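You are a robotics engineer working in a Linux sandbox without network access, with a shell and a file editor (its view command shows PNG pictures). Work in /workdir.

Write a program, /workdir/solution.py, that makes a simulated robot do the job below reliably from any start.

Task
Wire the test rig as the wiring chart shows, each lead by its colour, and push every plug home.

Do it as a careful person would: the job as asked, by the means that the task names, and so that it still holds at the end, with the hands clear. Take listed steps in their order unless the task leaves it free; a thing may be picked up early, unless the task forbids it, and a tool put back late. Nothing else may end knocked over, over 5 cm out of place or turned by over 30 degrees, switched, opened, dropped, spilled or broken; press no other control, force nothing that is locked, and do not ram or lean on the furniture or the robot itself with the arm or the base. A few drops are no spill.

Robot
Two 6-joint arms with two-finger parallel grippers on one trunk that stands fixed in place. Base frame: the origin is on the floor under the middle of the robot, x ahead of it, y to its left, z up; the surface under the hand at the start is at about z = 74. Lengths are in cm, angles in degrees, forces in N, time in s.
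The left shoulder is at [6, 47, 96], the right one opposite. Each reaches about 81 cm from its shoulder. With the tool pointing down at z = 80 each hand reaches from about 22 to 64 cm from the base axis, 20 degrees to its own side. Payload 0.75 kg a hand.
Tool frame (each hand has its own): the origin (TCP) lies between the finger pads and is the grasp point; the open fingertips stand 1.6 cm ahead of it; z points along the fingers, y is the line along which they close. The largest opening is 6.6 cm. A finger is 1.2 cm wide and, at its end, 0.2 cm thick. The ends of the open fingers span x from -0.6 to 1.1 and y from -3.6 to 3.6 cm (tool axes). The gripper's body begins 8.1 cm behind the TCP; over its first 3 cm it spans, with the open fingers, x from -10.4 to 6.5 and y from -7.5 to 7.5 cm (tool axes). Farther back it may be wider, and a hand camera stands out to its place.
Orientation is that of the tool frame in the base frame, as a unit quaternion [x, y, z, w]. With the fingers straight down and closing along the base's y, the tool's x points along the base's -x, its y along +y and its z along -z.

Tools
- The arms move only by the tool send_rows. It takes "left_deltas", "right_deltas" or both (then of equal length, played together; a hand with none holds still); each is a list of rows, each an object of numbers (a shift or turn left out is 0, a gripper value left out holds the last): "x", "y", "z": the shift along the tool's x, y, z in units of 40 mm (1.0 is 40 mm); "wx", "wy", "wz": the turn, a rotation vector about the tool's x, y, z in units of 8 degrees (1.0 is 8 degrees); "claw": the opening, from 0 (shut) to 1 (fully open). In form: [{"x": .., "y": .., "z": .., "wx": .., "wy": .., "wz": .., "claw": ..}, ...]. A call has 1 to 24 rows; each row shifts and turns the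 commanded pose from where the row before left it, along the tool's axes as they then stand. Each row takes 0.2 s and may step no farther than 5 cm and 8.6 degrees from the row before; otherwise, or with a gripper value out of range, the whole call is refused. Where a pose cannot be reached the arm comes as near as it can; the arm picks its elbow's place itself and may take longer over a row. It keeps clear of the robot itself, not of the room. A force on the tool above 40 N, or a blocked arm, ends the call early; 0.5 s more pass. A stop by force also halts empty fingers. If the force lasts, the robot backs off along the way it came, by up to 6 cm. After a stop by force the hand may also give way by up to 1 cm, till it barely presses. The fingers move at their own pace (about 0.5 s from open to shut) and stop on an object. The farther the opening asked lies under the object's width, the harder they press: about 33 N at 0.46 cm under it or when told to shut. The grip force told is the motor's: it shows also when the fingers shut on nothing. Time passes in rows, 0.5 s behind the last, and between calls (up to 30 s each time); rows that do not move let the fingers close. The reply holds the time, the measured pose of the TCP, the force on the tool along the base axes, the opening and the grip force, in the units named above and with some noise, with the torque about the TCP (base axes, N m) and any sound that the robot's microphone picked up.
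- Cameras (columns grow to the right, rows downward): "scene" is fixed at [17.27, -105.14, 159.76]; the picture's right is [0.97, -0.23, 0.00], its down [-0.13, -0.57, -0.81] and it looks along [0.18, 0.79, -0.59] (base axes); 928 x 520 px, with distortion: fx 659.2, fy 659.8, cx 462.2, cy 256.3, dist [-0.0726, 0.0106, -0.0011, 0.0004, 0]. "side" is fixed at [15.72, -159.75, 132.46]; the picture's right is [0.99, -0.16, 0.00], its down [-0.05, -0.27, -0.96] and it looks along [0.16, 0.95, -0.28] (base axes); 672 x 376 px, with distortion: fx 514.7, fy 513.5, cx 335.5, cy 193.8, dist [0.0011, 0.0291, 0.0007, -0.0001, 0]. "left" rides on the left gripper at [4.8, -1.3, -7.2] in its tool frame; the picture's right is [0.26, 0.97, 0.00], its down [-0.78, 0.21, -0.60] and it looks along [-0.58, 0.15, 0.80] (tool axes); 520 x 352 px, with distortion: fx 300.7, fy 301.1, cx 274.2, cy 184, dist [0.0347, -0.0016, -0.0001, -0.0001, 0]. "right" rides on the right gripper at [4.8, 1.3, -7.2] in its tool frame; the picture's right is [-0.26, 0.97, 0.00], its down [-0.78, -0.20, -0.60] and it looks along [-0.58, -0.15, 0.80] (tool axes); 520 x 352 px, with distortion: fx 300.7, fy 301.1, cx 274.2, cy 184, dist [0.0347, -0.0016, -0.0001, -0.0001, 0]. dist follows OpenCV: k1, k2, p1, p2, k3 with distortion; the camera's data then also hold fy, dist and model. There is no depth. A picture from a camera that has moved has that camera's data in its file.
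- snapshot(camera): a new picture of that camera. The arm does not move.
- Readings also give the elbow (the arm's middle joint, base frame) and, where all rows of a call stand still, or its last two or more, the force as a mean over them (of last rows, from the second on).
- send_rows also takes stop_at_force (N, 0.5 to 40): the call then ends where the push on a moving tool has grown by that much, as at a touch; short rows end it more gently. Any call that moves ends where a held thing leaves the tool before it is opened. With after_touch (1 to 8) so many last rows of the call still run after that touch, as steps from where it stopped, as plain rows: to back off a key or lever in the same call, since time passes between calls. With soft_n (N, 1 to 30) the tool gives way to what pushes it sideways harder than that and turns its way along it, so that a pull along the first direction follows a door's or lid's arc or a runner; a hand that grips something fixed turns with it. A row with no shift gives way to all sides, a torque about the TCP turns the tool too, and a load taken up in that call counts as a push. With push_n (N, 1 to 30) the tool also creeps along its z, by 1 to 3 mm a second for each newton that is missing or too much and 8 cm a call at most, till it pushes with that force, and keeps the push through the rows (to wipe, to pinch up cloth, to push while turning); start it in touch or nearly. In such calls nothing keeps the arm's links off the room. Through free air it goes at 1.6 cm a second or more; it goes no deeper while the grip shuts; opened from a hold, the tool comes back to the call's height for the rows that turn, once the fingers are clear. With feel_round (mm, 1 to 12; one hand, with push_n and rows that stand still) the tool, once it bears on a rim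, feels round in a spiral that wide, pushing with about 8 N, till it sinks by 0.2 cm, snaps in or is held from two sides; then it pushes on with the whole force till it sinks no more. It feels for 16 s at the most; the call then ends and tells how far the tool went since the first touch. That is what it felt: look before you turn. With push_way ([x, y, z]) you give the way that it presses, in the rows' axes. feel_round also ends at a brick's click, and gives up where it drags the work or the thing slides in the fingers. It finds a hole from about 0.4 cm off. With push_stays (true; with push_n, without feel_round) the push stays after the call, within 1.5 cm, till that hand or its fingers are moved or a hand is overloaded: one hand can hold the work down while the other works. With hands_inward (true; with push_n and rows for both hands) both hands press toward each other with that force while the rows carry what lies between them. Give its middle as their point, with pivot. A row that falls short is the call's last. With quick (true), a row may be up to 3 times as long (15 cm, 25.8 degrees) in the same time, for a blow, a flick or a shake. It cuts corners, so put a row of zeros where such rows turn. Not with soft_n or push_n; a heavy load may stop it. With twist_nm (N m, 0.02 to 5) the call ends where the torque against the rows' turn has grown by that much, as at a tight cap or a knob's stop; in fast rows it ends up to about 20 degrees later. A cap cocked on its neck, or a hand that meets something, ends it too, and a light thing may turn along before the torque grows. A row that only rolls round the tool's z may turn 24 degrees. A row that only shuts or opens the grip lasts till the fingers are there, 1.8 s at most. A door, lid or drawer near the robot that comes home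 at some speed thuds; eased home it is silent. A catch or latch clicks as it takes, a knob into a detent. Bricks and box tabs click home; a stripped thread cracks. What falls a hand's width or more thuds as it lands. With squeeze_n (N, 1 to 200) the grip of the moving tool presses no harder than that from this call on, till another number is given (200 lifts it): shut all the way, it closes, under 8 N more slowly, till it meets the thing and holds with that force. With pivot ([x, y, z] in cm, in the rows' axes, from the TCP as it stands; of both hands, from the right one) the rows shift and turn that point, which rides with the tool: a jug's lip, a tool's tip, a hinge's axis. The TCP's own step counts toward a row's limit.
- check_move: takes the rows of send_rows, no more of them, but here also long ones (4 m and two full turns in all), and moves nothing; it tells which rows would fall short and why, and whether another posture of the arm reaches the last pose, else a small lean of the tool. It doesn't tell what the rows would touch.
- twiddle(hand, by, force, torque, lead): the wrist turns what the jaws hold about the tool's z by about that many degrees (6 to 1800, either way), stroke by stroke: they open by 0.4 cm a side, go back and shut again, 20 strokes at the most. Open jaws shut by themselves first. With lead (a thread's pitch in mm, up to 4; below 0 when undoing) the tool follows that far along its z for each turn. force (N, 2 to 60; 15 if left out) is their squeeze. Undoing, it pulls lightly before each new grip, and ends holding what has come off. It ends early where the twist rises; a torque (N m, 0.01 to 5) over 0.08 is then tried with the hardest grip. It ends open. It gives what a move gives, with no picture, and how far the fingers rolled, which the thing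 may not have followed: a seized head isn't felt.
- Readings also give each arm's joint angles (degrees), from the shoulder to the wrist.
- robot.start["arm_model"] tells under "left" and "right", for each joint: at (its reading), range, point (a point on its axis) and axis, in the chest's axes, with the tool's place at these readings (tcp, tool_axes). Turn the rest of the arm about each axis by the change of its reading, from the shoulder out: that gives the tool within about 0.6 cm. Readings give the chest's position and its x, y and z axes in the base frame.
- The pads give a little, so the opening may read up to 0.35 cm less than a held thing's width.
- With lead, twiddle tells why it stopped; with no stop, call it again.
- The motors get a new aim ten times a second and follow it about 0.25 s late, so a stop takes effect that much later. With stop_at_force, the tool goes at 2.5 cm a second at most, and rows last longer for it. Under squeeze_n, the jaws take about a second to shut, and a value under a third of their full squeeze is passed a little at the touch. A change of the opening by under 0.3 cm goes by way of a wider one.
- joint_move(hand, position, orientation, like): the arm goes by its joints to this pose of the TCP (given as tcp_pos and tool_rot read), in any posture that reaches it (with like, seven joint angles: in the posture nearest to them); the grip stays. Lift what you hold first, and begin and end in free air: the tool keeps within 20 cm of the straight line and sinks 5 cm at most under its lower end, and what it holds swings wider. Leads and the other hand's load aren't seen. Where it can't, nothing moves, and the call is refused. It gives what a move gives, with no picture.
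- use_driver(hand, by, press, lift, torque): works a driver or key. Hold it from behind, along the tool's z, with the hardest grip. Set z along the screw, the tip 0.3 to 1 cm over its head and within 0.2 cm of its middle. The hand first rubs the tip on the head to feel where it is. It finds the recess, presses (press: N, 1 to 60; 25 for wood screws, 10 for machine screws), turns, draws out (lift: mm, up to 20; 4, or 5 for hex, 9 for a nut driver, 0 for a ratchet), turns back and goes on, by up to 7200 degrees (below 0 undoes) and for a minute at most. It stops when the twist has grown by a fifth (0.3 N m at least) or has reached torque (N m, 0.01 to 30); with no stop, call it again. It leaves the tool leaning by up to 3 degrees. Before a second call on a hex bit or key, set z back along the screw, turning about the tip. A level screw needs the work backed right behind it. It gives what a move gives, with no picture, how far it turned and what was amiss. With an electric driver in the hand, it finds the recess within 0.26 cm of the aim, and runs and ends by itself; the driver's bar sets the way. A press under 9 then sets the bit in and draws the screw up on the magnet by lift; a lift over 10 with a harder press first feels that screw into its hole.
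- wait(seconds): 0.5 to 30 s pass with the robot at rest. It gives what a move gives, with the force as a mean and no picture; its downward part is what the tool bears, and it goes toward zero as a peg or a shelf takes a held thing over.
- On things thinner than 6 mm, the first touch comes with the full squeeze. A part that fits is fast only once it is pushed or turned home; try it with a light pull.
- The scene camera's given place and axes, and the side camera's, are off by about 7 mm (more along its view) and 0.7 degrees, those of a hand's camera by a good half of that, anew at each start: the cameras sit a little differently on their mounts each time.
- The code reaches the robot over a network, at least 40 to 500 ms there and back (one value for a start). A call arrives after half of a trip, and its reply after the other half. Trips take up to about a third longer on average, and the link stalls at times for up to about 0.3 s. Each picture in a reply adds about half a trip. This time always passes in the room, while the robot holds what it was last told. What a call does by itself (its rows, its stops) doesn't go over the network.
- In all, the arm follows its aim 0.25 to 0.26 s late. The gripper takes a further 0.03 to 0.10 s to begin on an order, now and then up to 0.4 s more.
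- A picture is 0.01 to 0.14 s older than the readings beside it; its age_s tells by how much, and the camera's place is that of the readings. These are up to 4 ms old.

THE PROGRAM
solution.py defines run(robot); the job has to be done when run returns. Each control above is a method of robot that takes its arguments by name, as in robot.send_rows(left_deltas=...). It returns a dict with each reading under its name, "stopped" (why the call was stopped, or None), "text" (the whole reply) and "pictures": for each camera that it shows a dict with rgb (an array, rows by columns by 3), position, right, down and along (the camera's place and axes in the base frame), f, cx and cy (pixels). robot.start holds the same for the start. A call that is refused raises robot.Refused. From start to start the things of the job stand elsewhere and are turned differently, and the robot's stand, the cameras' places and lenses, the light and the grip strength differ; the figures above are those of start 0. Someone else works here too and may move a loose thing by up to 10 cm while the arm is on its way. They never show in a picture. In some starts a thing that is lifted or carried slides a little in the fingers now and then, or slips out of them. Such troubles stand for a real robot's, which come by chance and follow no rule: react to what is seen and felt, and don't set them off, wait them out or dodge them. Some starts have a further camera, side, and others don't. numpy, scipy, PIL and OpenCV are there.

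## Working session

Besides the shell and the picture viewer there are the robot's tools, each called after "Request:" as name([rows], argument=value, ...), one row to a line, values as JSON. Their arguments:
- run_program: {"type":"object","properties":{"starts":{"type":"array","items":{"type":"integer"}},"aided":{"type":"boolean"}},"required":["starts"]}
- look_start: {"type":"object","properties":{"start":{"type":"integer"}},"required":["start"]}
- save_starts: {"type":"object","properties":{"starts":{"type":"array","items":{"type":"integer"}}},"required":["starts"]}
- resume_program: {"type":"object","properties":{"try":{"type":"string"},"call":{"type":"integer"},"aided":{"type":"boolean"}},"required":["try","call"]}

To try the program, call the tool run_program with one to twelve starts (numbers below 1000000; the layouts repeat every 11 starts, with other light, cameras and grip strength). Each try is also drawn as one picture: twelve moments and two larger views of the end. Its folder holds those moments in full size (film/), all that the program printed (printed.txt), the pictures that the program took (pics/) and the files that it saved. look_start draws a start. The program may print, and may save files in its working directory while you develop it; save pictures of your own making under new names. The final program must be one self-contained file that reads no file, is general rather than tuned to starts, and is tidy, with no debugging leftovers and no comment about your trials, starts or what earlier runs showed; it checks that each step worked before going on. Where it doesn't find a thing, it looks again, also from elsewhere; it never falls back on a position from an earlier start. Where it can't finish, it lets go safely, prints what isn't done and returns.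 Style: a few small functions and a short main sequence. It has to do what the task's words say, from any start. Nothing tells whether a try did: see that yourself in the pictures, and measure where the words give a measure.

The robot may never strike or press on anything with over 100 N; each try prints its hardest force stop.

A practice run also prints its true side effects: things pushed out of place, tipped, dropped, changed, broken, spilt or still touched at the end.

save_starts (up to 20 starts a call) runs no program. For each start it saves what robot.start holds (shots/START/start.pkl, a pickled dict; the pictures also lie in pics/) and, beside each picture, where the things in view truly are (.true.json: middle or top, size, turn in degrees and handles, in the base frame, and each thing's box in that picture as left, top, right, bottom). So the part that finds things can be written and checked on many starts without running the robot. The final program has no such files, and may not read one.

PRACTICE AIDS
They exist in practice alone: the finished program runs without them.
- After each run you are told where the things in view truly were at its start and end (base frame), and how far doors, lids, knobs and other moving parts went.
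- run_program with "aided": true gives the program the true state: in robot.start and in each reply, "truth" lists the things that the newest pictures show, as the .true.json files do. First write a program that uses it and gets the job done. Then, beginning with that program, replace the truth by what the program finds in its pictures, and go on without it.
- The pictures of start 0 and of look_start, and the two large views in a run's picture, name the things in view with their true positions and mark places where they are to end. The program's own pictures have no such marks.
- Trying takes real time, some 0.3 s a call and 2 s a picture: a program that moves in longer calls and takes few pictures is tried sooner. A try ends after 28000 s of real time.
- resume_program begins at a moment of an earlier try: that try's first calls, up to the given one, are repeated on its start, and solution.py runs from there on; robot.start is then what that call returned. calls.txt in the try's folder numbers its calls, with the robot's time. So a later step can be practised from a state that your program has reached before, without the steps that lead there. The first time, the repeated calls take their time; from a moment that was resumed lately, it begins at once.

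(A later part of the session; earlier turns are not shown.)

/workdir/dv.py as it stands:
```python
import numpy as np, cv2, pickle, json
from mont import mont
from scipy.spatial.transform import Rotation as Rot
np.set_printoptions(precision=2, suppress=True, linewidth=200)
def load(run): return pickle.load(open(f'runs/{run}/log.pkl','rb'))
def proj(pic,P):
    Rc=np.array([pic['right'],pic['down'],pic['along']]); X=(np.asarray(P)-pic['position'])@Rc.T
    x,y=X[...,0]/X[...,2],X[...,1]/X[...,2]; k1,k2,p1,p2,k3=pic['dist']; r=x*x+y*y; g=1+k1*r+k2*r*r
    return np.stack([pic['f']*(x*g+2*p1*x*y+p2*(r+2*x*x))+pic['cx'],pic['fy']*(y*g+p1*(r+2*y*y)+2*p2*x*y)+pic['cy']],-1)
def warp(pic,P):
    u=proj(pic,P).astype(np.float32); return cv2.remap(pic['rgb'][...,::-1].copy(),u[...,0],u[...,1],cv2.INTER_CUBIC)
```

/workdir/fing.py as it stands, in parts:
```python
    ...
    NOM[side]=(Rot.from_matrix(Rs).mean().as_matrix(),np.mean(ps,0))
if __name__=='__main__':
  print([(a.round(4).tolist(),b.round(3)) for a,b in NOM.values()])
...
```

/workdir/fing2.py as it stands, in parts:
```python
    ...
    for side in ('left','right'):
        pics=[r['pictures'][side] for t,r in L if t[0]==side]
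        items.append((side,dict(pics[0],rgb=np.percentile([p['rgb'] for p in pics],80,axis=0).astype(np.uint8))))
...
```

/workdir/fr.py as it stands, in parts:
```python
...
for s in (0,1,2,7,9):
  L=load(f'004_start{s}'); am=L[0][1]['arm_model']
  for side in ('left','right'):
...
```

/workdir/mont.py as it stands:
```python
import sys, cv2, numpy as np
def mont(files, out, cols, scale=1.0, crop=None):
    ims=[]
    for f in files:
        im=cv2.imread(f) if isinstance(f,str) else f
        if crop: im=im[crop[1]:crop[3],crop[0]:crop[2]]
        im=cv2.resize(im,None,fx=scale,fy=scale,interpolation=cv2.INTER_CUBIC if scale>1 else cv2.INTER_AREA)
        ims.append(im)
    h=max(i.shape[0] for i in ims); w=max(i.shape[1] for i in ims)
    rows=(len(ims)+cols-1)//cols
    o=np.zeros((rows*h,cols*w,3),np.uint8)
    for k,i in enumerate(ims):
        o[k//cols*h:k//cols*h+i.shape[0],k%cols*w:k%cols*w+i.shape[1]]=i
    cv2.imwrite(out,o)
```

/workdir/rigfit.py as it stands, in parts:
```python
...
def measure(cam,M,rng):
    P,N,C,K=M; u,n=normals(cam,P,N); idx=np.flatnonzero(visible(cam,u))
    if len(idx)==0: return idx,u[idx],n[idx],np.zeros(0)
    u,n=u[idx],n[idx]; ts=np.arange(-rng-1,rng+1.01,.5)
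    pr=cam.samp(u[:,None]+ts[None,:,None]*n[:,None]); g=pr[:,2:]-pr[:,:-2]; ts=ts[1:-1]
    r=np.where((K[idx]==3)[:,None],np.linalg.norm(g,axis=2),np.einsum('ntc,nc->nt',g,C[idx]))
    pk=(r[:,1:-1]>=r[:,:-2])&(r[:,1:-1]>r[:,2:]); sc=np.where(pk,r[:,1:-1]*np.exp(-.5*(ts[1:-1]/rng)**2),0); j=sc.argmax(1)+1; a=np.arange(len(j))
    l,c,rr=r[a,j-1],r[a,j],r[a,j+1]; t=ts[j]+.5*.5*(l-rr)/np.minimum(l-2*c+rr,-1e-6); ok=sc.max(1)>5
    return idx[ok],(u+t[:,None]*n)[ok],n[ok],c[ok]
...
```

```bash
cd /workdir; mkdir -p src; cat > src/a_head.py <<'E'
"""Wires the test rig as its wiring chart shows.

Each hand calibrates itself against the rig's sockets, so all work is planned in the rig's
frame: the origin is on the table under the controller's middle socket, x points into the
sockets, y to the left and z up. Lengths are in cm. Poses are 4x4 matrices. A plug's frame
sits in the middle of its body, with x towards its nose.
"""
from collections import namedtuple

import cv2
import numpy as np
from scipy.spatial.transform import Rotation

TABLE_Z = 74.0

# The make of the rig: each device's middle, width, height, face colour and kinds of socket.
GREY, YELLOW, WHITE = (115, 118, 120), (205, 165, 20), (205, 203, 198)
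BLACK, BLUE, STEEL = (42, 43, 47), (28, 75, 150), (150, 152, 156)
DEVICES = [
    ("SUPPLY", 37.96, 9.47, 7.47, GREY, ("dc", "dc")),
    ("SCANNER", 26.45, 9.18, 6.25, YELLOW, ("dc", "net")),
    ("CAMERA", 16.70, 5.86, 6.25, WHITE, ("usb",)),
    ("CONTROLLER", 0.0, 23.0, 8.12, BLACK, ("dc", "net", "usb", "usb", "net")),
    ("FORCE", -16.70, 5.85, 6.25, BLUE, ("usb",)),
    ("DRIVE", -26.41, 9.08, 9.27, BLACK, ("net", "jack")),
    ("STOP", -36.32, 6.30, 6.25, YELLOW, ("jack",)),
]
SOCKET_PITCH, SOCKET_Z, PLATE = 4.4, 3.04, (2.85, 2.46)
Socket = namedtuple("Socket", "name kind y")
SOCKETS = [Socket(f"{name} socket {i + 1}", kind, middle + SOCKET_PITCH * ((len(kinds) - 1) / 2 - i))
           for name, middle, _, _, _, kinds in DEVICES for i, kind in enumerate(kinds)]

# The make of the plugs: the body's width and height, the nose's length, the hole's width and height.
Make = namedtuple("Make", "width height nose hole")
MAKES = {
    "dc": Make(1.3, 1.3, 1.0, (0.63, 0.63)),
    "jack": Make(1.2, 1.2, 1.4, (0.42, 0.42)),
    "usb": Make(1.8, 1.2, 1.0, (1.34, 0.57)),
    "net": Make(1.6, 1.4, 1.4, (1.31, 0.91)),
}
BODY, RELIEF, ROUNDING = 3.0, 1.0, 0.2
HUES = {"red": 0, "orange": 25, "yellow": 51, "green": 130, "blue": 215, "purple": 268}
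COLOURS = [*HUES, "white"]


# ---------------------------------------------------------------- geometry

def pose(rotation=np.eye(3), position=(0, 0, 0)):
    matrix = np.eye(4)
    matrix[:3, :3], matrix[:3, 3] = rotation, position
    return matrix


def shift(x=0.0, y=0.0, z=0.0):
    return pose(position=(x, y, z))


def turn(axis, degrees):
    return pose(Rotation.from_euler(axis, degrees, degrees=True).as_matrix())


def nudge(step):
    """The pose for a rotation vector followed by a shift."""
    return pose(cv2.Rodrigues(np.array(step[:3], float))[0], step[3:])


def step_between(start, end):
    """The rotation vector and shift that lead from one pose to another, in the first one's axes."""
    change = np.linalg.solve(start, end)
    return np.r_[Rotation.from_matrix(change[:3, :3]).as_rotvec(), change[:3, 3]]


def carry(frame, points):
    return np.asarray(points, float) @ frame[:3, :3].T + frame[:3, 3]


def unit(vectors):
    return vectors / (np.linalg.norm(vectors, axis=-1, keepdims=True) + 1e-9)


def heading(frame):
    return np.degrees(np.arctan2(frame[1, 0], frame[0, 0]))


def spread(degrees, centimetres):
    """The covariance of a pose step from its standard deviations."""
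    return np.diag(np.r_[np.radians(np.broadcast_to(degrees, 3)), np.broadcast_to(centimetres, 3)] ** 2)


def derivative(function, at, delta=1e-4):
    base = function(at)
    return np.stack([(function(at + delta * axis) - base) / delta for axis in np.eye(len(at))], -1)


def tool_pose(position, yaw=0.0, tilt=0.0):
    """Fingers down, leaning forward by tilt, with the hand's camera behind them."""
    return shift(*position) @ turn("z", yaw) @ turn("y", 180 - tilt)

E
cat > src/b_view.py <<'E'

# ---------------------------------------------------------------- pictures

# Edge points with their tangents, outward directions, expected change of colour and weights.
Outline = namedtuple("Outline", "points tangents outward change weights")
Fit = namedtuple("Fit", "pose step information agreeing share")


class View:
    """A hand camera's picture, with the readings that belong to it."""

    def __init__(self, picture, joints, opening):
        self.picture, self.joints, self.opening = picture, joints, opening
        axes = np.array([picture["right"], picture["down"], picture["along"]]).T
        self.reported = pose(Rotation.from_matrix(axes).as_matrix(), picture["position"])
        self.rgb = cv2.GaussianBlur(picture["rgb"].astype(np.float32), (0, 0), 0.7)
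        self.clear = np.ones(self.rgb.shape[:2], np.float32)
        self.pose = None

    def pixels(self, frame, points):
        """Projects points of a frame that is given in the camera's axes."""
        points = carry(frame, points)
        flat = points[..., :2] / np.maximum(points[..., 2:], 0.5)
        radius = np.minimum((flat ** 2).sum(-1, keepdims=True), 3)
        lens = self.picture
        k1, k2 = lens.get("dist", (0, 0))[:2]
        focal = (lens["f"], lens.get("fy", lens["f"]))
        return flat * (1 + k1 * radius + k2 * radius ** 2) * focal + (lens["cx"], lens["cy"])

    def project(self, points):
        """Projects points of the rig's frame."""
        return self.pixels(np.linalg.inv(self.pose), points)

    def sees(self, pixels):
        return sample(self.clear, pixels, cv2.BORDER_CONSTANT) > 0.99

    def cover(self, pixels, margin):
        """Marks the convex hull of these pixels as hidden."""
        hull = cv2.convexHull(np.clip(pixels, -4000, 4000).round().astype(np.int32))
        cv2.fillConvexPoly(self.clear, hull, 0)
        cv2.polylines(self.clear, [hull], True, 0, 2 * margin)


def sample(image, pixels, border=cv2.BORDER_REPLICATE):
    """Interpolates an image at any array of pixel positions."""
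    flat = np.asarray(pixels, np.float32).reshape(-1, 2)
    padded = np.concatenate([flat, np.zeros((256 - len(flat) % 256, 2), np.float32)])
    values = cv2.remap(image, padded.reshape(-1, 256, 2), None, cv2.INTER_LINEAR, borderMode=border)
    return values.reshape(-1, *image.shape[2:])[:len(flat)].reshape(pixels.shape[:-1] + image.shape[2:])


def edge_normals(view, frame, outline):
    pixels = view.pixels(frame, outline.points)
    along = view.pixels(frame, outline.points + 0.01 * outline.tangents) - pixels
    out = view.pixels(frame, outline.points + 0.01 * outline.outward) - pixels
    normals = unit(np.c_[along[:, 1], -along[:, 0]])
    return pixels, normals * np.sign((normals * out).sum(1, keepdims=True))


def find_edges(image, pixels, normals, change, reach):
    """Looks along each normal for the expected change; gives where it is and how strong."""
    offsets = np.arange(-reach - 1, reach + 1.01, 0.5)
    profiles = sample(image, pixels[:, None] + offsets[:, None] * normals[:, None])
    slopes = np.atleast_3d(profiles[:, 2:] - profiles[:, :-2])
    response = np.einsum("ntc,nc->nt", slopes, change)
    before, here, after = response[:, :-2], response[:, 1:-1], response[:, 2:]
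    peaks = here * ((here >= before) & (here > after))
    best = (peaks * np.exp(-0.5 * (offsets[2:-2] / reach) ** 2)).argmax(1)
    pick = np.arange(len(best)), best
    bend = np.minimum(before - 2 * here + after, -1e-6)
    offset = offsets[2:-2][best] + np.clip(0.25 * (before - after)[pick] / bend[pick], -0.25, 0.25)
    return pixels + offset[:, None] * normals, peaks[pick]


def fit_outline(view, image, guess, outline_at, covariance, reaches):
    """Moves a model, guessed in the camera's axes, until its outline lies on the image's edges."""
    prior, step, information = np.linalg.inv(covariance), np.zeros(6), np.zeros((6, 6))
    for reach in reaches:
        frame = guess @ nudge(step)
        outline = outline_at(frame)
        pixels, normals = edge_normals(view, frame, outline)
        seen = view.sees(pixels)
        found, strength = find_edges(image, pixels, normals, outline.change, reach)
        usable = seen & (strength > 4)

        def misfit(trial):
            return ((view.pixels(guess @ nudge(trial), outline.points) - found) * normals).sum(1)

        slope = derivative(misfit, step)
        for tolerance in (reach, reach / 2, reach / 3, reach / 3):
            residual = misfit(step)
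            weight = usable * outline.weights / (1 + (residual / tolerance) ** 2) ** 2
            information = slope.T @ (slope * weight[:, None])
            step = step - np.linalg.solve(information + prior, slope.T @ (weight * residual) + prior @ step)
    agreeing = int((usable & (abs(residual) < 1.2)).sum())
    return Fit(guess @ nudge(step), step, information, agreeing, agreeing / max(seen.sum(), 1))


# ---------------------------------------------------------------- the fingers

TIP_Z, TIP_FRONT, TIP_BACK = 1.65, -0.153, 0.8


def finger_corners(opening, side, up):
    """A finger's front inner and back outer edge, so far up from its tip."""
    return (np.array([TIP_FRONT - 0.352 * up, side * (opening / 2 + 0.094 * up), TIP_Z - up]),
            np.array([TIP_BACK + 0.204 * up, side * (opening / 2 + 0.276 + 0.422 * up), TIP_Z - up]))


def finger_outline(opening):
    rows = []
    for side in (1, -1):
        front, back = finger_corners(opening, side, 0)
        to_front, to_back = np.array(finger_corners(opening, side, 1)) - (front, back)
        rows += [(front + (x, 0, 0), (1, 0, 0), (0, -side, 0)) for x in np.linspace(0.15, 0.8, 6)]
        rows += [(front + up * to_front, to_front, (-1, 0, 0)) for up in np.linspace(0.3, 3.5, 10)]
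        rows += [(back + up * to_back, to_back, (0, 0, 1)) for up in np.linspace(0.2, 2.2, 10)]
    return Outline(*np.array(rows, float).transpose(1, 0, 2), np.ones((len(rows), 1)), np.full(len(rows), 4.0))


def hide_fingers(view, tool_in_camera, margin=4):
    for side in (1, -1):
        corners = []
        for up in (0, 3, 6):
            front, back = finger_corners(view.opening, side, up)
            corners += [front, back, (back[0], front[1], back[2]), (front[0], back[1], back[2])]
        view.cover(view.pixels(tool_in_camera, corners), margin)
        knuckle = [(x, side * (view.opening / 2 + y), z)
                   for x, z in ((2.5, -3.0), (3.3, -4.0), (0, -6)) for y in (0.3, 2.8)]
        view.cover(view.pixels(tool_in_camera, knuckle), margin)


# ---------------------------------------------------------------- the rig

def rig_outline():
    rows = []

    def add(y, z, dy, dz, change, weight):
        rows.append((0, y, z, 0, -dz, dy, 0, dy, dz, *unit(np.array(change, float)), weight))

    def rectangle(y, size, change, counts):
        for sign in (1, -1):
            for t in np.linspace(-0.35, 0.35, counts[0]):
                add(y + t * size[0], SOCKET_Z + sign * size[1] / 2, 0, sign, change, 2)
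            for t in np.linspace(-0.35, 0.35, counts[1]):
                add(y + sign * size[0] / 2, SOCKET_Z + t * size[1], sign, 0, change, 2)

    for name, middle, width, _, colour, _ in DEVICES:
        for y in np.arange(-width / 2 + 0.7, width / 2 - 0.5, 0.8):
            add(middle + y, 0, 0, -1, np.subtract(STEEL, colour), 0.1)
        for socket in SOCKETS:
            if socket.name.startswith(name):
                hole = MAKES[socket.kind].hole
                rectangle(socket.y, PLATE, np.subtract(colour, STEEL), (6, 6))
                if hole[0] != hole[1]:
                    rectangle(socket.y, hole, (1, 1, 1), (4, 2))
                    continue
                for angle in np.arange(8) * np.pi / 4:
                    dy, dz = np.cos(angle), np.sin(angle)
                    add(socket.y + dy * hole[0] / 2, SOCKET_Z + dz * hole[0] / 2, dy, dz, (1, 1, 1), 2)
    table = np.array(rows)
    return Outline(table[:, :3], table[:, 3:6], table[:, 6:9], table[:, 9:12], table[:, 12])


RIG = rig_outline()


def rig_guesses(view, guess, covariance, count):
    """Poses of the rig, within the covariance, whose outlines match the picture best."""
    smooth = cv2.GaussianBlur(view.rgb, (0, 0), 1.5)
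    slopes = np.concatenate([cv2.Sobel(smooth, cv2.CV_32F, *way) / 8 for way in ((1, 0), (0, 1))], 2)
    slopes *= view.clear[..., None] / (np.linalg.norm(slopes, axis=2, keepdims=True) + 4)
    span, size = 20, np.array(view.clear.shape[::-1])
    slopes = np.pad(slopes[::2, ::2], ((2 * span + 1,) * 2, (2 * span + 1,) * 2, (0, 0)))
    trials = np.random.default_rng(0).multivariate_normal(np.zeros(6), covariance, count)
    scored = []
    for trial in trials:
        frame = guess @ nudge(trial)
        pixels, normals = edge_normals(view, frame, RIG)
        near = ((pixels > -2 * span) & (pixels < size + 2 * span - 2)).all(1)
        wanted = np.c_[RIG.change * normals[:, :1], RIG.change * normals[:, 1:]].astype(np.float32)
        score = np.zeros((2 * span + 1,) * 2, np.float32)
        for (x, y), want in zip((pixels[near] / 2).round().astype(int) + span + 1, wanted[near]):
            score += slopes[y:y + 2 * span + 1, x:x + 2 * span + 1] @ want
        down, right = (np.array(np.unravel_index(score.argmax(), score.shape)) - span) * 2 / view.picture["f"]
        scored.append((score.max(), nudge((-down, right, 0, 0, 0, 0)) @ frame))
    return [frame for _, frame in sorted(scored, key=lambda item: -item[0])[:6]]

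E
cat > src/c_arm.py <<'E'

# ---------------------------------------------------------------- the arms

JOINTS = [0, 1, 3, 4, 5, 6]
FRICTION_PLAY = np.radians([0.12, 0.62, 0.38, 0.3, 0.32, 0.25])
# What a hand has to learn: its joints' offsets, its camera's mount and where the rig stands.
CALIBRATION_SPREAD = np.r_[np.radians([1.2, 0.8, 0.6, 4.0, 1.8, 2.5]), np.radians([0.35] * 3), [0.35] * 3,
                           np.radians([0.15, 0.15, 2.0]), 4.0, 4.0, 0.25]
VIEW_SLACK = spread(0.08, 0.03)


class Arm:
    """One arm, moved in the rig's frame and corrected by what its camera sees."""

    def __init__(self, robot, side):
        self.robot, self.side = robot, side
        self.sign = 1 if side == "left" else -1
        model = robot.start["arm_model"][side]
        chest = pose(np.array(robot.start["chest axes"]).T, robot.start["chest position"])
        self.pivots = carry(chest, model["point"])[JOINTS]
        self.axes = unit(np.array(model["axis"])[JOINTS]) @ chest[:3, :3].T
        self.rest = np.radians(model["at"])[JOINTS]
        self.limits = np.radians(model["range"])[JOINTS]
        self.rest_pose = chest @ pose(Rotation.from_matrix(np.array(model["tool_axes"]).T).as_matrix(), model["tcp"])
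        self.play = np.zeros(6)
        self.read(robot.start)
        camera = View(robot.start["pictures"][side], self.joints, self.opening).reported
        self.mount = np.linalg.solve(self.reported, camera)
        self.forget()

    def forget(self):
        self.calibration = np.zeros(18)
        self.covariance = np.diag(CALIBRATION_SPREAD ** 2)
        self.rig_guess = shift(54, 4, TABLE_Z)

    def read(self, reply):
        side = self.side
        self.reply = reply
        self.reported = pose(Rotation.from_quat(reply[side + "_tool_rot"]).as_matrix(), reply[side + "_tcp_pos"])
        self.joints = np.radians(reply[side + "_joint angles"])[JOINTS]
        self.opening = reply[side + "_gripper_width"]
        self.force = np.array(reply[side + "_force"])

    # Kinematics

    def chain(self, joints):
        """The tool's pose in the base frame, and how each joint turns and shifts it along its own axes."""
        frame, pivots, axes = np.eye(4), [], []
        for pivot, axis, angle in zip(self.pivots, self.axes, joints - self.rest):
            pivots.append(carry(frame, pivot))
            axes.append(frame[:3, :3] @ axis)
            rotation = cv2.Rodrigues(axis * angle)[0]
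            frame = frame @ pose(rotation, pivot - rotation @ pivot)
        tool, axes = frame @ self.rest_pose, np.array(axes)
        return tool, np.c_[axes @ tool[:3, :3], np.cross(axes, tool[:3, 3] - pivots) @ tool[:3, :3]].T

    def correction(self, joints, calibration):
        """Takes a pose as reported at these joint readings to the true one in the rig's frame."""
        rig = self.rig_guess @ nudge(calibration[12:])
        return np.linalg.solve(rig, self.chain(joints + calibration[:6])[0]) @ np.linalg.inv(self.chain(joints)[0])

    @property
    def tool(self):
        return self.correction(self.joints, self.calibration) @ self.reported

    def tool_in_camera(self, calibration=None):
        calibration = self.calibration if calibration is None else calibration
        return np.linalg.inv(self.mount @ nudge(calibration[6:12]))

    def camera(self, view, calibration):
        return self.correction(view.joints, calibration) @ view.reported @ nudge(calibration[6:12])

    def solve(self, target):
        """The joint readings for a true tool pose, elbow up, or None if the wrist can't get there."""
        goal = self.rig_guess @ nudge(self.calibration[12:]) @ target
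        wrist = carry(goal, np.linalg.solve(self.rest_pose, np.r_[self.pivots[4], 1])[:3])
        shoulder, elbow, rest_wrist = self.pivots[[1, 2, 4]]
        upper, fore = np.linalg.norm(elbow - shoulder), np.linalg.norm(rest_wrist - elbow)

        def posture(point):
            dx, dy, dz = point - shoulder
            length = np.sqrt(dx * dx + dy * dy + dz * dz)
            lift = np.arccos(np.clip((upper ** 2 + length ** 2 - fore ** 2) / (2 * upper * length), -1, 1))
            bend = np.arccos(np.clip((upper ** 2 + fore ** 2 - length ** 2) / (2 * upper * fore), -1, 1))
            return np.array([-self.sign * np.arctan2(dy, dx), -np.arcsin(dz / length) - lift, bend * -1])

        if np.linalg.norm(wrist - shoulder) > upper + fore - 0.3:
            return None
        joints = np.r_[self.rest[:3] + posture(wrist) - posture(rest_wrist), 0, 0, 0]
        basis = self.rest_pose[:3, :3]
        straight = self.chain(joints)[0][:3, :3]
        roll, pitch = self.chain(joints)[1][:3, 3], self.chain(joints)[1][:3, 4]
        frame = np.c_[pitch, np.cross(roll, pitch), roll]
        angles = Rotation.from_matrix(frame.T @ straight.T @ goal[:3, :3] @ frame).as_euler("ZXZ")
        joints[3:] = angles * (1, 1, np.sign(self.chain(joints)[1][:3, 5] @ roll))
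        for _ in range(3):
            tool, slope = self.chain(joints)
            joints += np.linalg.solve(slope.T @ slope + 1e-4 * np.eye(6), slope.T @ step_between(tool, goal))
        return joints - self.calibration[:6]

    def margin(self, target):
        """How far a pose stays from the joints' ends, a stretched elbow and a straight wrist, in degrees."""
        joints = self.solve(target)
        if joints is None:
            return -90.0
        room = np.minimum(joints - self.limits[:, 0], self.limits[:, 1] - joints).min()
        return min(np.degrees(room), np.degrees(joints[2]) - 25, np.degrees(joints[4]) - 10)

    # Motion

    def send(self, rows, **options):
        for first in range(0, len(rows), 24):
            self.read(self.robot.send_rows(**{self.side + "_deltas": rows[first:first + 24]}, **options))
            if self.reply["stopped"]:
                return False
        return True

    def joint_steps(self, start, end, joints):
        slope = self.chain(joints)[1]
        return np.linalg.solve(slope.T @ slope + 0.003 * np.eye(6), slope.T @ step_between(start, end))

    def played(self, frame, joints, play):
        return frame @ nudge(self.chain(joints)[1] @ play)

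    def move(self, *targets, pace=3.0, claw=None, **options):
        """Goes straight through true tool poses, taking up each joint's friction as it reverses."""
        path, start = [], self.tool
        for target in targets:
            step = step_between(start, target)
            count = int(max(np.linalg.norm(step[3:]) / pace, np.degrees(np.linalg.norm(step[:3])) / 6.5)) + 1
            path += [start @ nudge(step * (i + 1) / count) for i in range(count)]
            start = target
        here, joints, play = self.tool, self.joints, self.play
        commands = [self.played(here, joints, play)]
        for point in path:
            change = self.joint_steps(here, point, joints)
            wanted = np.where(abs(change) > np.radians(0.02), np.sign(change) * FRICTION_PLAY, play)
            if len(commands) == 1 and (wanted != play).any():
                commands.append(self.played(here, joints, wanted))
            solved = self.solve(point)
            here, play, joints = point, wanted, joints if solved is None else solved
            commands.append(self.played(here, joints, play))
        rows = [row for pair in zip(commands, commands[1:]) for row in rows_for(step_between(*pair))]
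        if claw is not None:
            rows[0]["claw"] = claw
        self.play = play
        return self.send(rows, **options)

    def settle(self, target, within=0.05, **options):
        """Goes to a pose and corrects what friction leaves."""
        for _ in range(6):
            if not self.move(target, **options):
                return False
            error = step_between(self.tool, target)
            if np.linalg.norm(error[3:]) < within and np.linalg.norm(error[:3]) < 0.2 * within:
                break
        return True

    def grip(self, opening, **options):
        self.send([{"claw": float(np.clip(opening / 6.6, 0, 1))}], **options)

    # Looking

    def picture(self):
        view = View(self.robot.snapshot(camera=self.side)["pictures"][self.side], self.joints, self.opening)
        view.pose = self.camera(view, self.calibration)
        return view

    def learn(self, predict, measured, information):
        """Updates the calibration from a measured pose that predict() derives from it."""
        start = estimate = self.calibration
        for _ in range(3):
            slope = derivative(lambda trial: step_between(measured, predict(trial)), estimate)
            error = step_between(measured, predict(estimate)) + slope @ (start - estimate)
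            doubt = slope @ self.covariance @ slope.T + np.linalg.inv(information + 1e-4 * np.eye(6))
            gain = self.covariance @ slope.T @ np.linalg.inv(doubt)
            estimate = start - gain @ error
        self.calibration, self.covariance = estimate, self.covariance - gain @ slope @ self.covariance

    def learn_mount(self, views):
        """Finds how the camera sits from the outline of the open fingers."""
        view = View(views[0].picture, views[0].joints, views[0].opening)
        backdrop = np.percentile([other.rgb.mean(2) for other in views], 75, axis=0)
        image = (100 * np.log(backdrop + 60)).astype(np.float32)
        outline = finger_outline(view.opening)
        fit = fit_outline(view, image, self.tool_in_camera(), lambda _: outline, spread(0.35, 0.5),
                          (30, 24, 16, 10, 6, 3, 3))
        if fit.share > 0.6:
            self.learn(self.tool_in_camera, fit.pose, fit.information)
        return fit.share > 0.6

    def register(self, view):
        """Matches the rig's sockets in a view, learns from it and places the view; tells whether it did."""
        hide_fingers(view, self.tool_in_camera())

        def predict(calibration):
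            return np.linalg.inv(self.camera(view, calibration))

        guess = predict(self.calibration)
        view.pose = np.linalg.inv(guess)
        slope = derivative(lambda trial: step_between(guess, predict(trial)), self.calibration)
        lever = derivative(lambda step: step_between(guess, nudge(step) @ guess), np.zeros(6))
        slack = lever @ VIEW_SLACK @ lever.T
        covariance = slope @ self.covariance @ slope.T + slack
        seen = RIG.points[view.sees(view.project(RIG.points))]
        if len(seen) < 30:
            return False
        wander = derivative(lambda step: view.pixels(guess @ nudge(step), seen), np.zeros(6))
        doubt = np.sqrt(np.median(np.einsum("nij,jk,nik->n", wander, covariance, wander)))
        guesses = [guess] if doubt < 3 else rig_guesses(view, guess, covariance, int(min(3 * doubt, 200)))
        fits = [fit_outline(view, view.rgb, start, lambda _: RIG, covariance, (7, 4, 3, 2)) for start in guesses]
        fit = max(fits, key=lambda each: each.agreeing)
        self.last = (doubt, fit.agreeing, fit.share)
        if fit.agreeing < 30 or fit.share < 0.5:
            return False
        self.learn(predict, fit.pose, np.linalg.inv(np.linalg.inv(fit.information + 1e-4 * np.eye(6)) + slack))
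        view.pose = self.camera(view, self.calibration)
        return True

    def look(self):
        view = self.picture()
        view.registered = self.register(view)
        return view


def rows_for(step):
    """Rows of send_rows for one step of the commanded pose."""
    count = int(max(np.linalg.norm(step[3:]) / 4.6, np.degrees(np.linalg.norm(step[:3])) / 8.2)) + 1
    part = step / count
    values = np.r_[np.degrees(part[:3]) / 8, part[3:] / 4]
    return [dict(zip(("wx", "wy", "wz", "x", "y", "z"), map(float, values))) for _ in range(count)]

E
cat > t_reg.py <<'E'
import sys,time
exec(''.join(open(f'src/{f}.py').read() for f in ('a_head','b_view','c_arm')))
from dv import load,mont
class Fake: pass
def replay(s,side,verbose=False):
    L=load(f'004_start{s}'); rb=Fake(); rb.start=L[0][1]; A=Arm(rb,side)
    rs=[r for t,r in L if t==(side,'rig')]; rs=rs[4:]+rs[:4]
    vs=[]
    for r in rs: A.read(r); vs.append(View(r['pictures'][side],A.joints,A.opening))
    ok=A.learn_mount(vs[:4]); out=[]
    for r,v in zip(rs,vs):
        A.read(r); t=time.time(); g=A.register(v); out.append((int(g),round(A.last[0],1).item(),A.last[1],round(A.last[2],2).item()))
        if verbose: print(np.degrees(A.solve(A.tool)-A.joints).round(2))
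    print(s,side,ok,out[:9],sum(o[0] for o in out)); print('   ',np.degrees(A.calibration[:9]),A.calibration[9:12],np.degrees(A.calibration[12:15]),A.calibration[15:]+[54,4,0])
    return A,vs
if __name__=='__main__':
  for s in (0,1,2,7,9):
    for side in ('left','right'): A,vs=replay(s,side)
  L=load('004_start0'); rb=Fake(); rb.start=L[0][1]
  for side in ('left','right'):
    A=Arm(rb,side)
    for t,r in L[1:-1:7]:
        if t[0]==side: A.read(r); print(np.degrees(A.solve(A.tool)-A.joints))
  A,_=replay(0,'left'); ims=[]
  for t,r in L[1:-1]:
    if t==('left','fingers'):
        A.read(r); v=View(r['pictures']['left'],A.joints,A.opening); hide_fingers(v,A.tool_in_camera()); im=v.picture['rgb'][...,::-1].copy(); im[...,2][v.clear==0]+=60; ims.append(im)
  mont(ims[:4],'v/a.png',4,.8)
E
time python3 t_reg.py
```

```text
0 left True [(1, 57.4, 123, 0.94), (1, 3.5, 200, 0.95), (1, 2.1, 159, 0.92), (1, 1.1, 198, 1.0), (1, 1.4, 137, 0.96), (1, 1.0, 190, 0.98), (1, 1.0, 171, 0.96), (1, 1.0, 173, 0.97), (1, 1.0, 134, 0.96)] 18
    [-0.22  0.28  0.3  -4.07  2.32  4.61 -0.02  0.21  0.44] [-0.29 -0.04 -0.01] [-0.14 -0.08  1.52] [55.48  3.08 -0.17]
0 right True [(1, 66.4, 151, 0.99), (1, 4.0, 150, 0.99), (1, 1.6, 156, 1.0), (1, 1.1, 180, 0.99), (1, 1.5, 173, 0.98), (1, 1.0, 194, 1.0), (1, 0.9, 135, 1.0), (1, 1.0, 184, 1.0), (1, 1.0, 185, 0.99)] 18
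    [ 0.18 -0.26  0.19 -0.15 -0.76  0.28  0.15 -0.2  -0.15] [-0.1   0.08  0.67] [-0.01 -0.03  0.18] [55.46  1.66  0.18]
1 left True [(1, 56.3, 121, 1.0), (1, 3.3, 234, 0.98), (1, 2.3, 160, 0.99), (1, 1.1, 207, 1.0), (1, 1.4, 165, 1.0), (1, 1.0, 153, 0.99), (1, 1.0, 166, 0.97), (1, 1.1, 172, 0.97), (1, 1.0, 153, 0.96)] 18
    [-0.79  0.38 -0.43  0.88 -0.99  0.38  0.05  0.19 -0.19] [-0.1  -0.23 -0.46] [ 0.01 -0.08  0.19] [56.2   1.97 -0.15]
1 right True [(1, 60.9, 157, 1.0), (1, 4.1, 164, 1.0), (1, 1.7, 155, 1.0), (1, 1.1, 184, 0.97), (1, 1.5, 219, 0.97), (1, 1.0, 192, 1.0), (1, 0.9, 195, 1.0), (1, 1.0, 222, 0.99), (1, 1.0, 188, 1.0)] 18
    [ 0.76  1.01 -0.4  -6.53 -1.91 -3.22 -0.22 -0.08  0.01] [0.2  0.37 0.23] [ 0.09  0.04 -1.21] [56.9   0.13 -0.39]
2 left True [(1, 56.8, 133, 0.98), (1, 3.0, 136, 0.94), (1, 2.6, 153, 0.96), (1, 1.1, 203, 0.99), (1, 1.5, 158, 0.99), (1, 1.0, 147, 0.95), (1, 1.0, 163, 0.96), (1, 1.1, 160, 0.92), (1, 1.0, 162, 0.94)] 18
    [-0.13  0.19 -0.05 -0.15 -0.8  -2.18  0.08  0.33  0.01] [-0.37  0.27 -0.2 ] [-0.03 -0.04 -0.02] [55.7   1.69 -0.04]
2 right True [(1, 65.1, 143, 0.99), (1, 4.0, 147, 1.0), (1, 1.6, 156, 1.0), (1, 1.1, 168, 0.99), (0, 1.4, 31, 0.18), (1, 1.4, 193, 1.0), (0, 0.9, 13, 0.1), (1, 1.0, 169, 0.99), (1, 1.1, 176, 1.0)] 16
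    [-0.08  0.03 -0.54  1.69 -1.95 -1.23  0.01 -0.17  0.19] [ 0.42 -0.08  0.04] [-0.17 -0.03  0.56] [55.92  2.2   0.23]
7 left True [(1, 58.0, 83, 0.93), (1, 4.0, 258, 0.95), (1, 2.4, 173, 0.97), (1, 1.2, 165, 0.98), (1, 1.7, 158, 1.0), (1, 1.1, 162, 0.99), (1, 1.2, 206, 1.0), (1, 1.1, 190, 0.95), (1, 1.1, 131, 0.97)] 18
    [-0.42 -0.31  0.2   4.7  -1.54  1.51 -0.46 -0.4   0.  ] [0.02 0.01 0.3 ] [ 0.21  0.09 -1.22] [49.94  5.41  0.05]
7 right True [(1, 60.1, 143, 0.99), (1, 4.0, 98, 1.0), (1, 2.1, 128, 1.0), (1, 1.2, 163, 0.99), (1, 1.8, 187, 1.0), (1, 1.0, 127, 1.0), (1, 1.1, 145, 1.0), (1, 1.1, 148, 0.99), (1, 1.0, 127, 1.0)] 18
    [ 0.19  0.55 -0.46 -2.61 -0.5   3.59 -0.06  0.09  0.14] [-0.03  0.49 -0.24] [-0.03 -0.15 -0.48] [51.08  5.95 -0.1 ]
9 left True [(1, 57.6, 136, 0.95), (1, 3.0, 178, 0.95), (1, 2.6, 171, 0.98), (1, 1.1, 201, 0.99), (1, 1.5, 150, 1.0), (1, 1.0, 169, 0.99), (1, 1.0, 173, 0.96), (1, 1.1, 166, 0.97), (1, 1.0, 172, 0.97)] 18
    [-0.14  0.26 -0.07 -1.07 -0.41 -2.21 -0.06  0.21  0.01] [-0.   -0.18 -0.11] [-0.18  0.06  0.27] [55.8   2.08 -0.08]
9 right True [(1, 64.9, 157, 0.99), (1, 3.7, 148, 1.0), (1, 1.6, 160, 0.99), (1, 1.1, 184, 0.99), (1, 1.5, 161, 0.97), (0, 1.0, 36, 0.21), (1, 1.0, 176, 1.0), (1, 1.1, 182, 0.99), (1, 1.1, 159, 1.0)] 17
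    [-0.05 -0.52  0.06  2.91 -0.08 -0.21 -0.03 -0.07 -0.04] [ 0.17 -0.1  -0.38] [-0.16  0.03  0.82] [54.72  2.47  0.3 ]
[-0.03 -0.03 -0.02  0.03  0.05 -0.01]
[-0.03  0.01  0.08 -0.   -0.07 -0.01]
[-0.05  0.03 -0.01  0.08 -0.09 -0.02]
[-0.06 -0.05  0.1  -0.16 -0.14  0.03]
[-0.02 -0.05  0.09  0.08 -0.03 -0.06]
[ 0.03 -0.    0.03 -0.1   0.04  0.06]
[ 0.07 -0.1   0.14 -0.12 -0.04  0.17]
0 left True [(1, 57.4, 123, 0.94), (1, 3.5, 200, 0.95), (1, 2.1, 159, 0.92), (1, 1.1, 198, 1.0), (1, 1.4, 137, 0.96), (1, 1.0, 190, 0.98), (1, 1.0, 171, 0.96), (1, 1.0, 173, 0.97), (1, 1.0, 134, 0.96)] 18
    [-0.22  0.28  0.3  -4.07  2.32  4.61 -0.02  0.21  0.44] [-0.29 -0.04 -0.01] [-0.14 -0.08  1.52] [55.48  3.08 -0.17]
real	0m19.398s
user	0m19.060s
sys	0m0.388s
```

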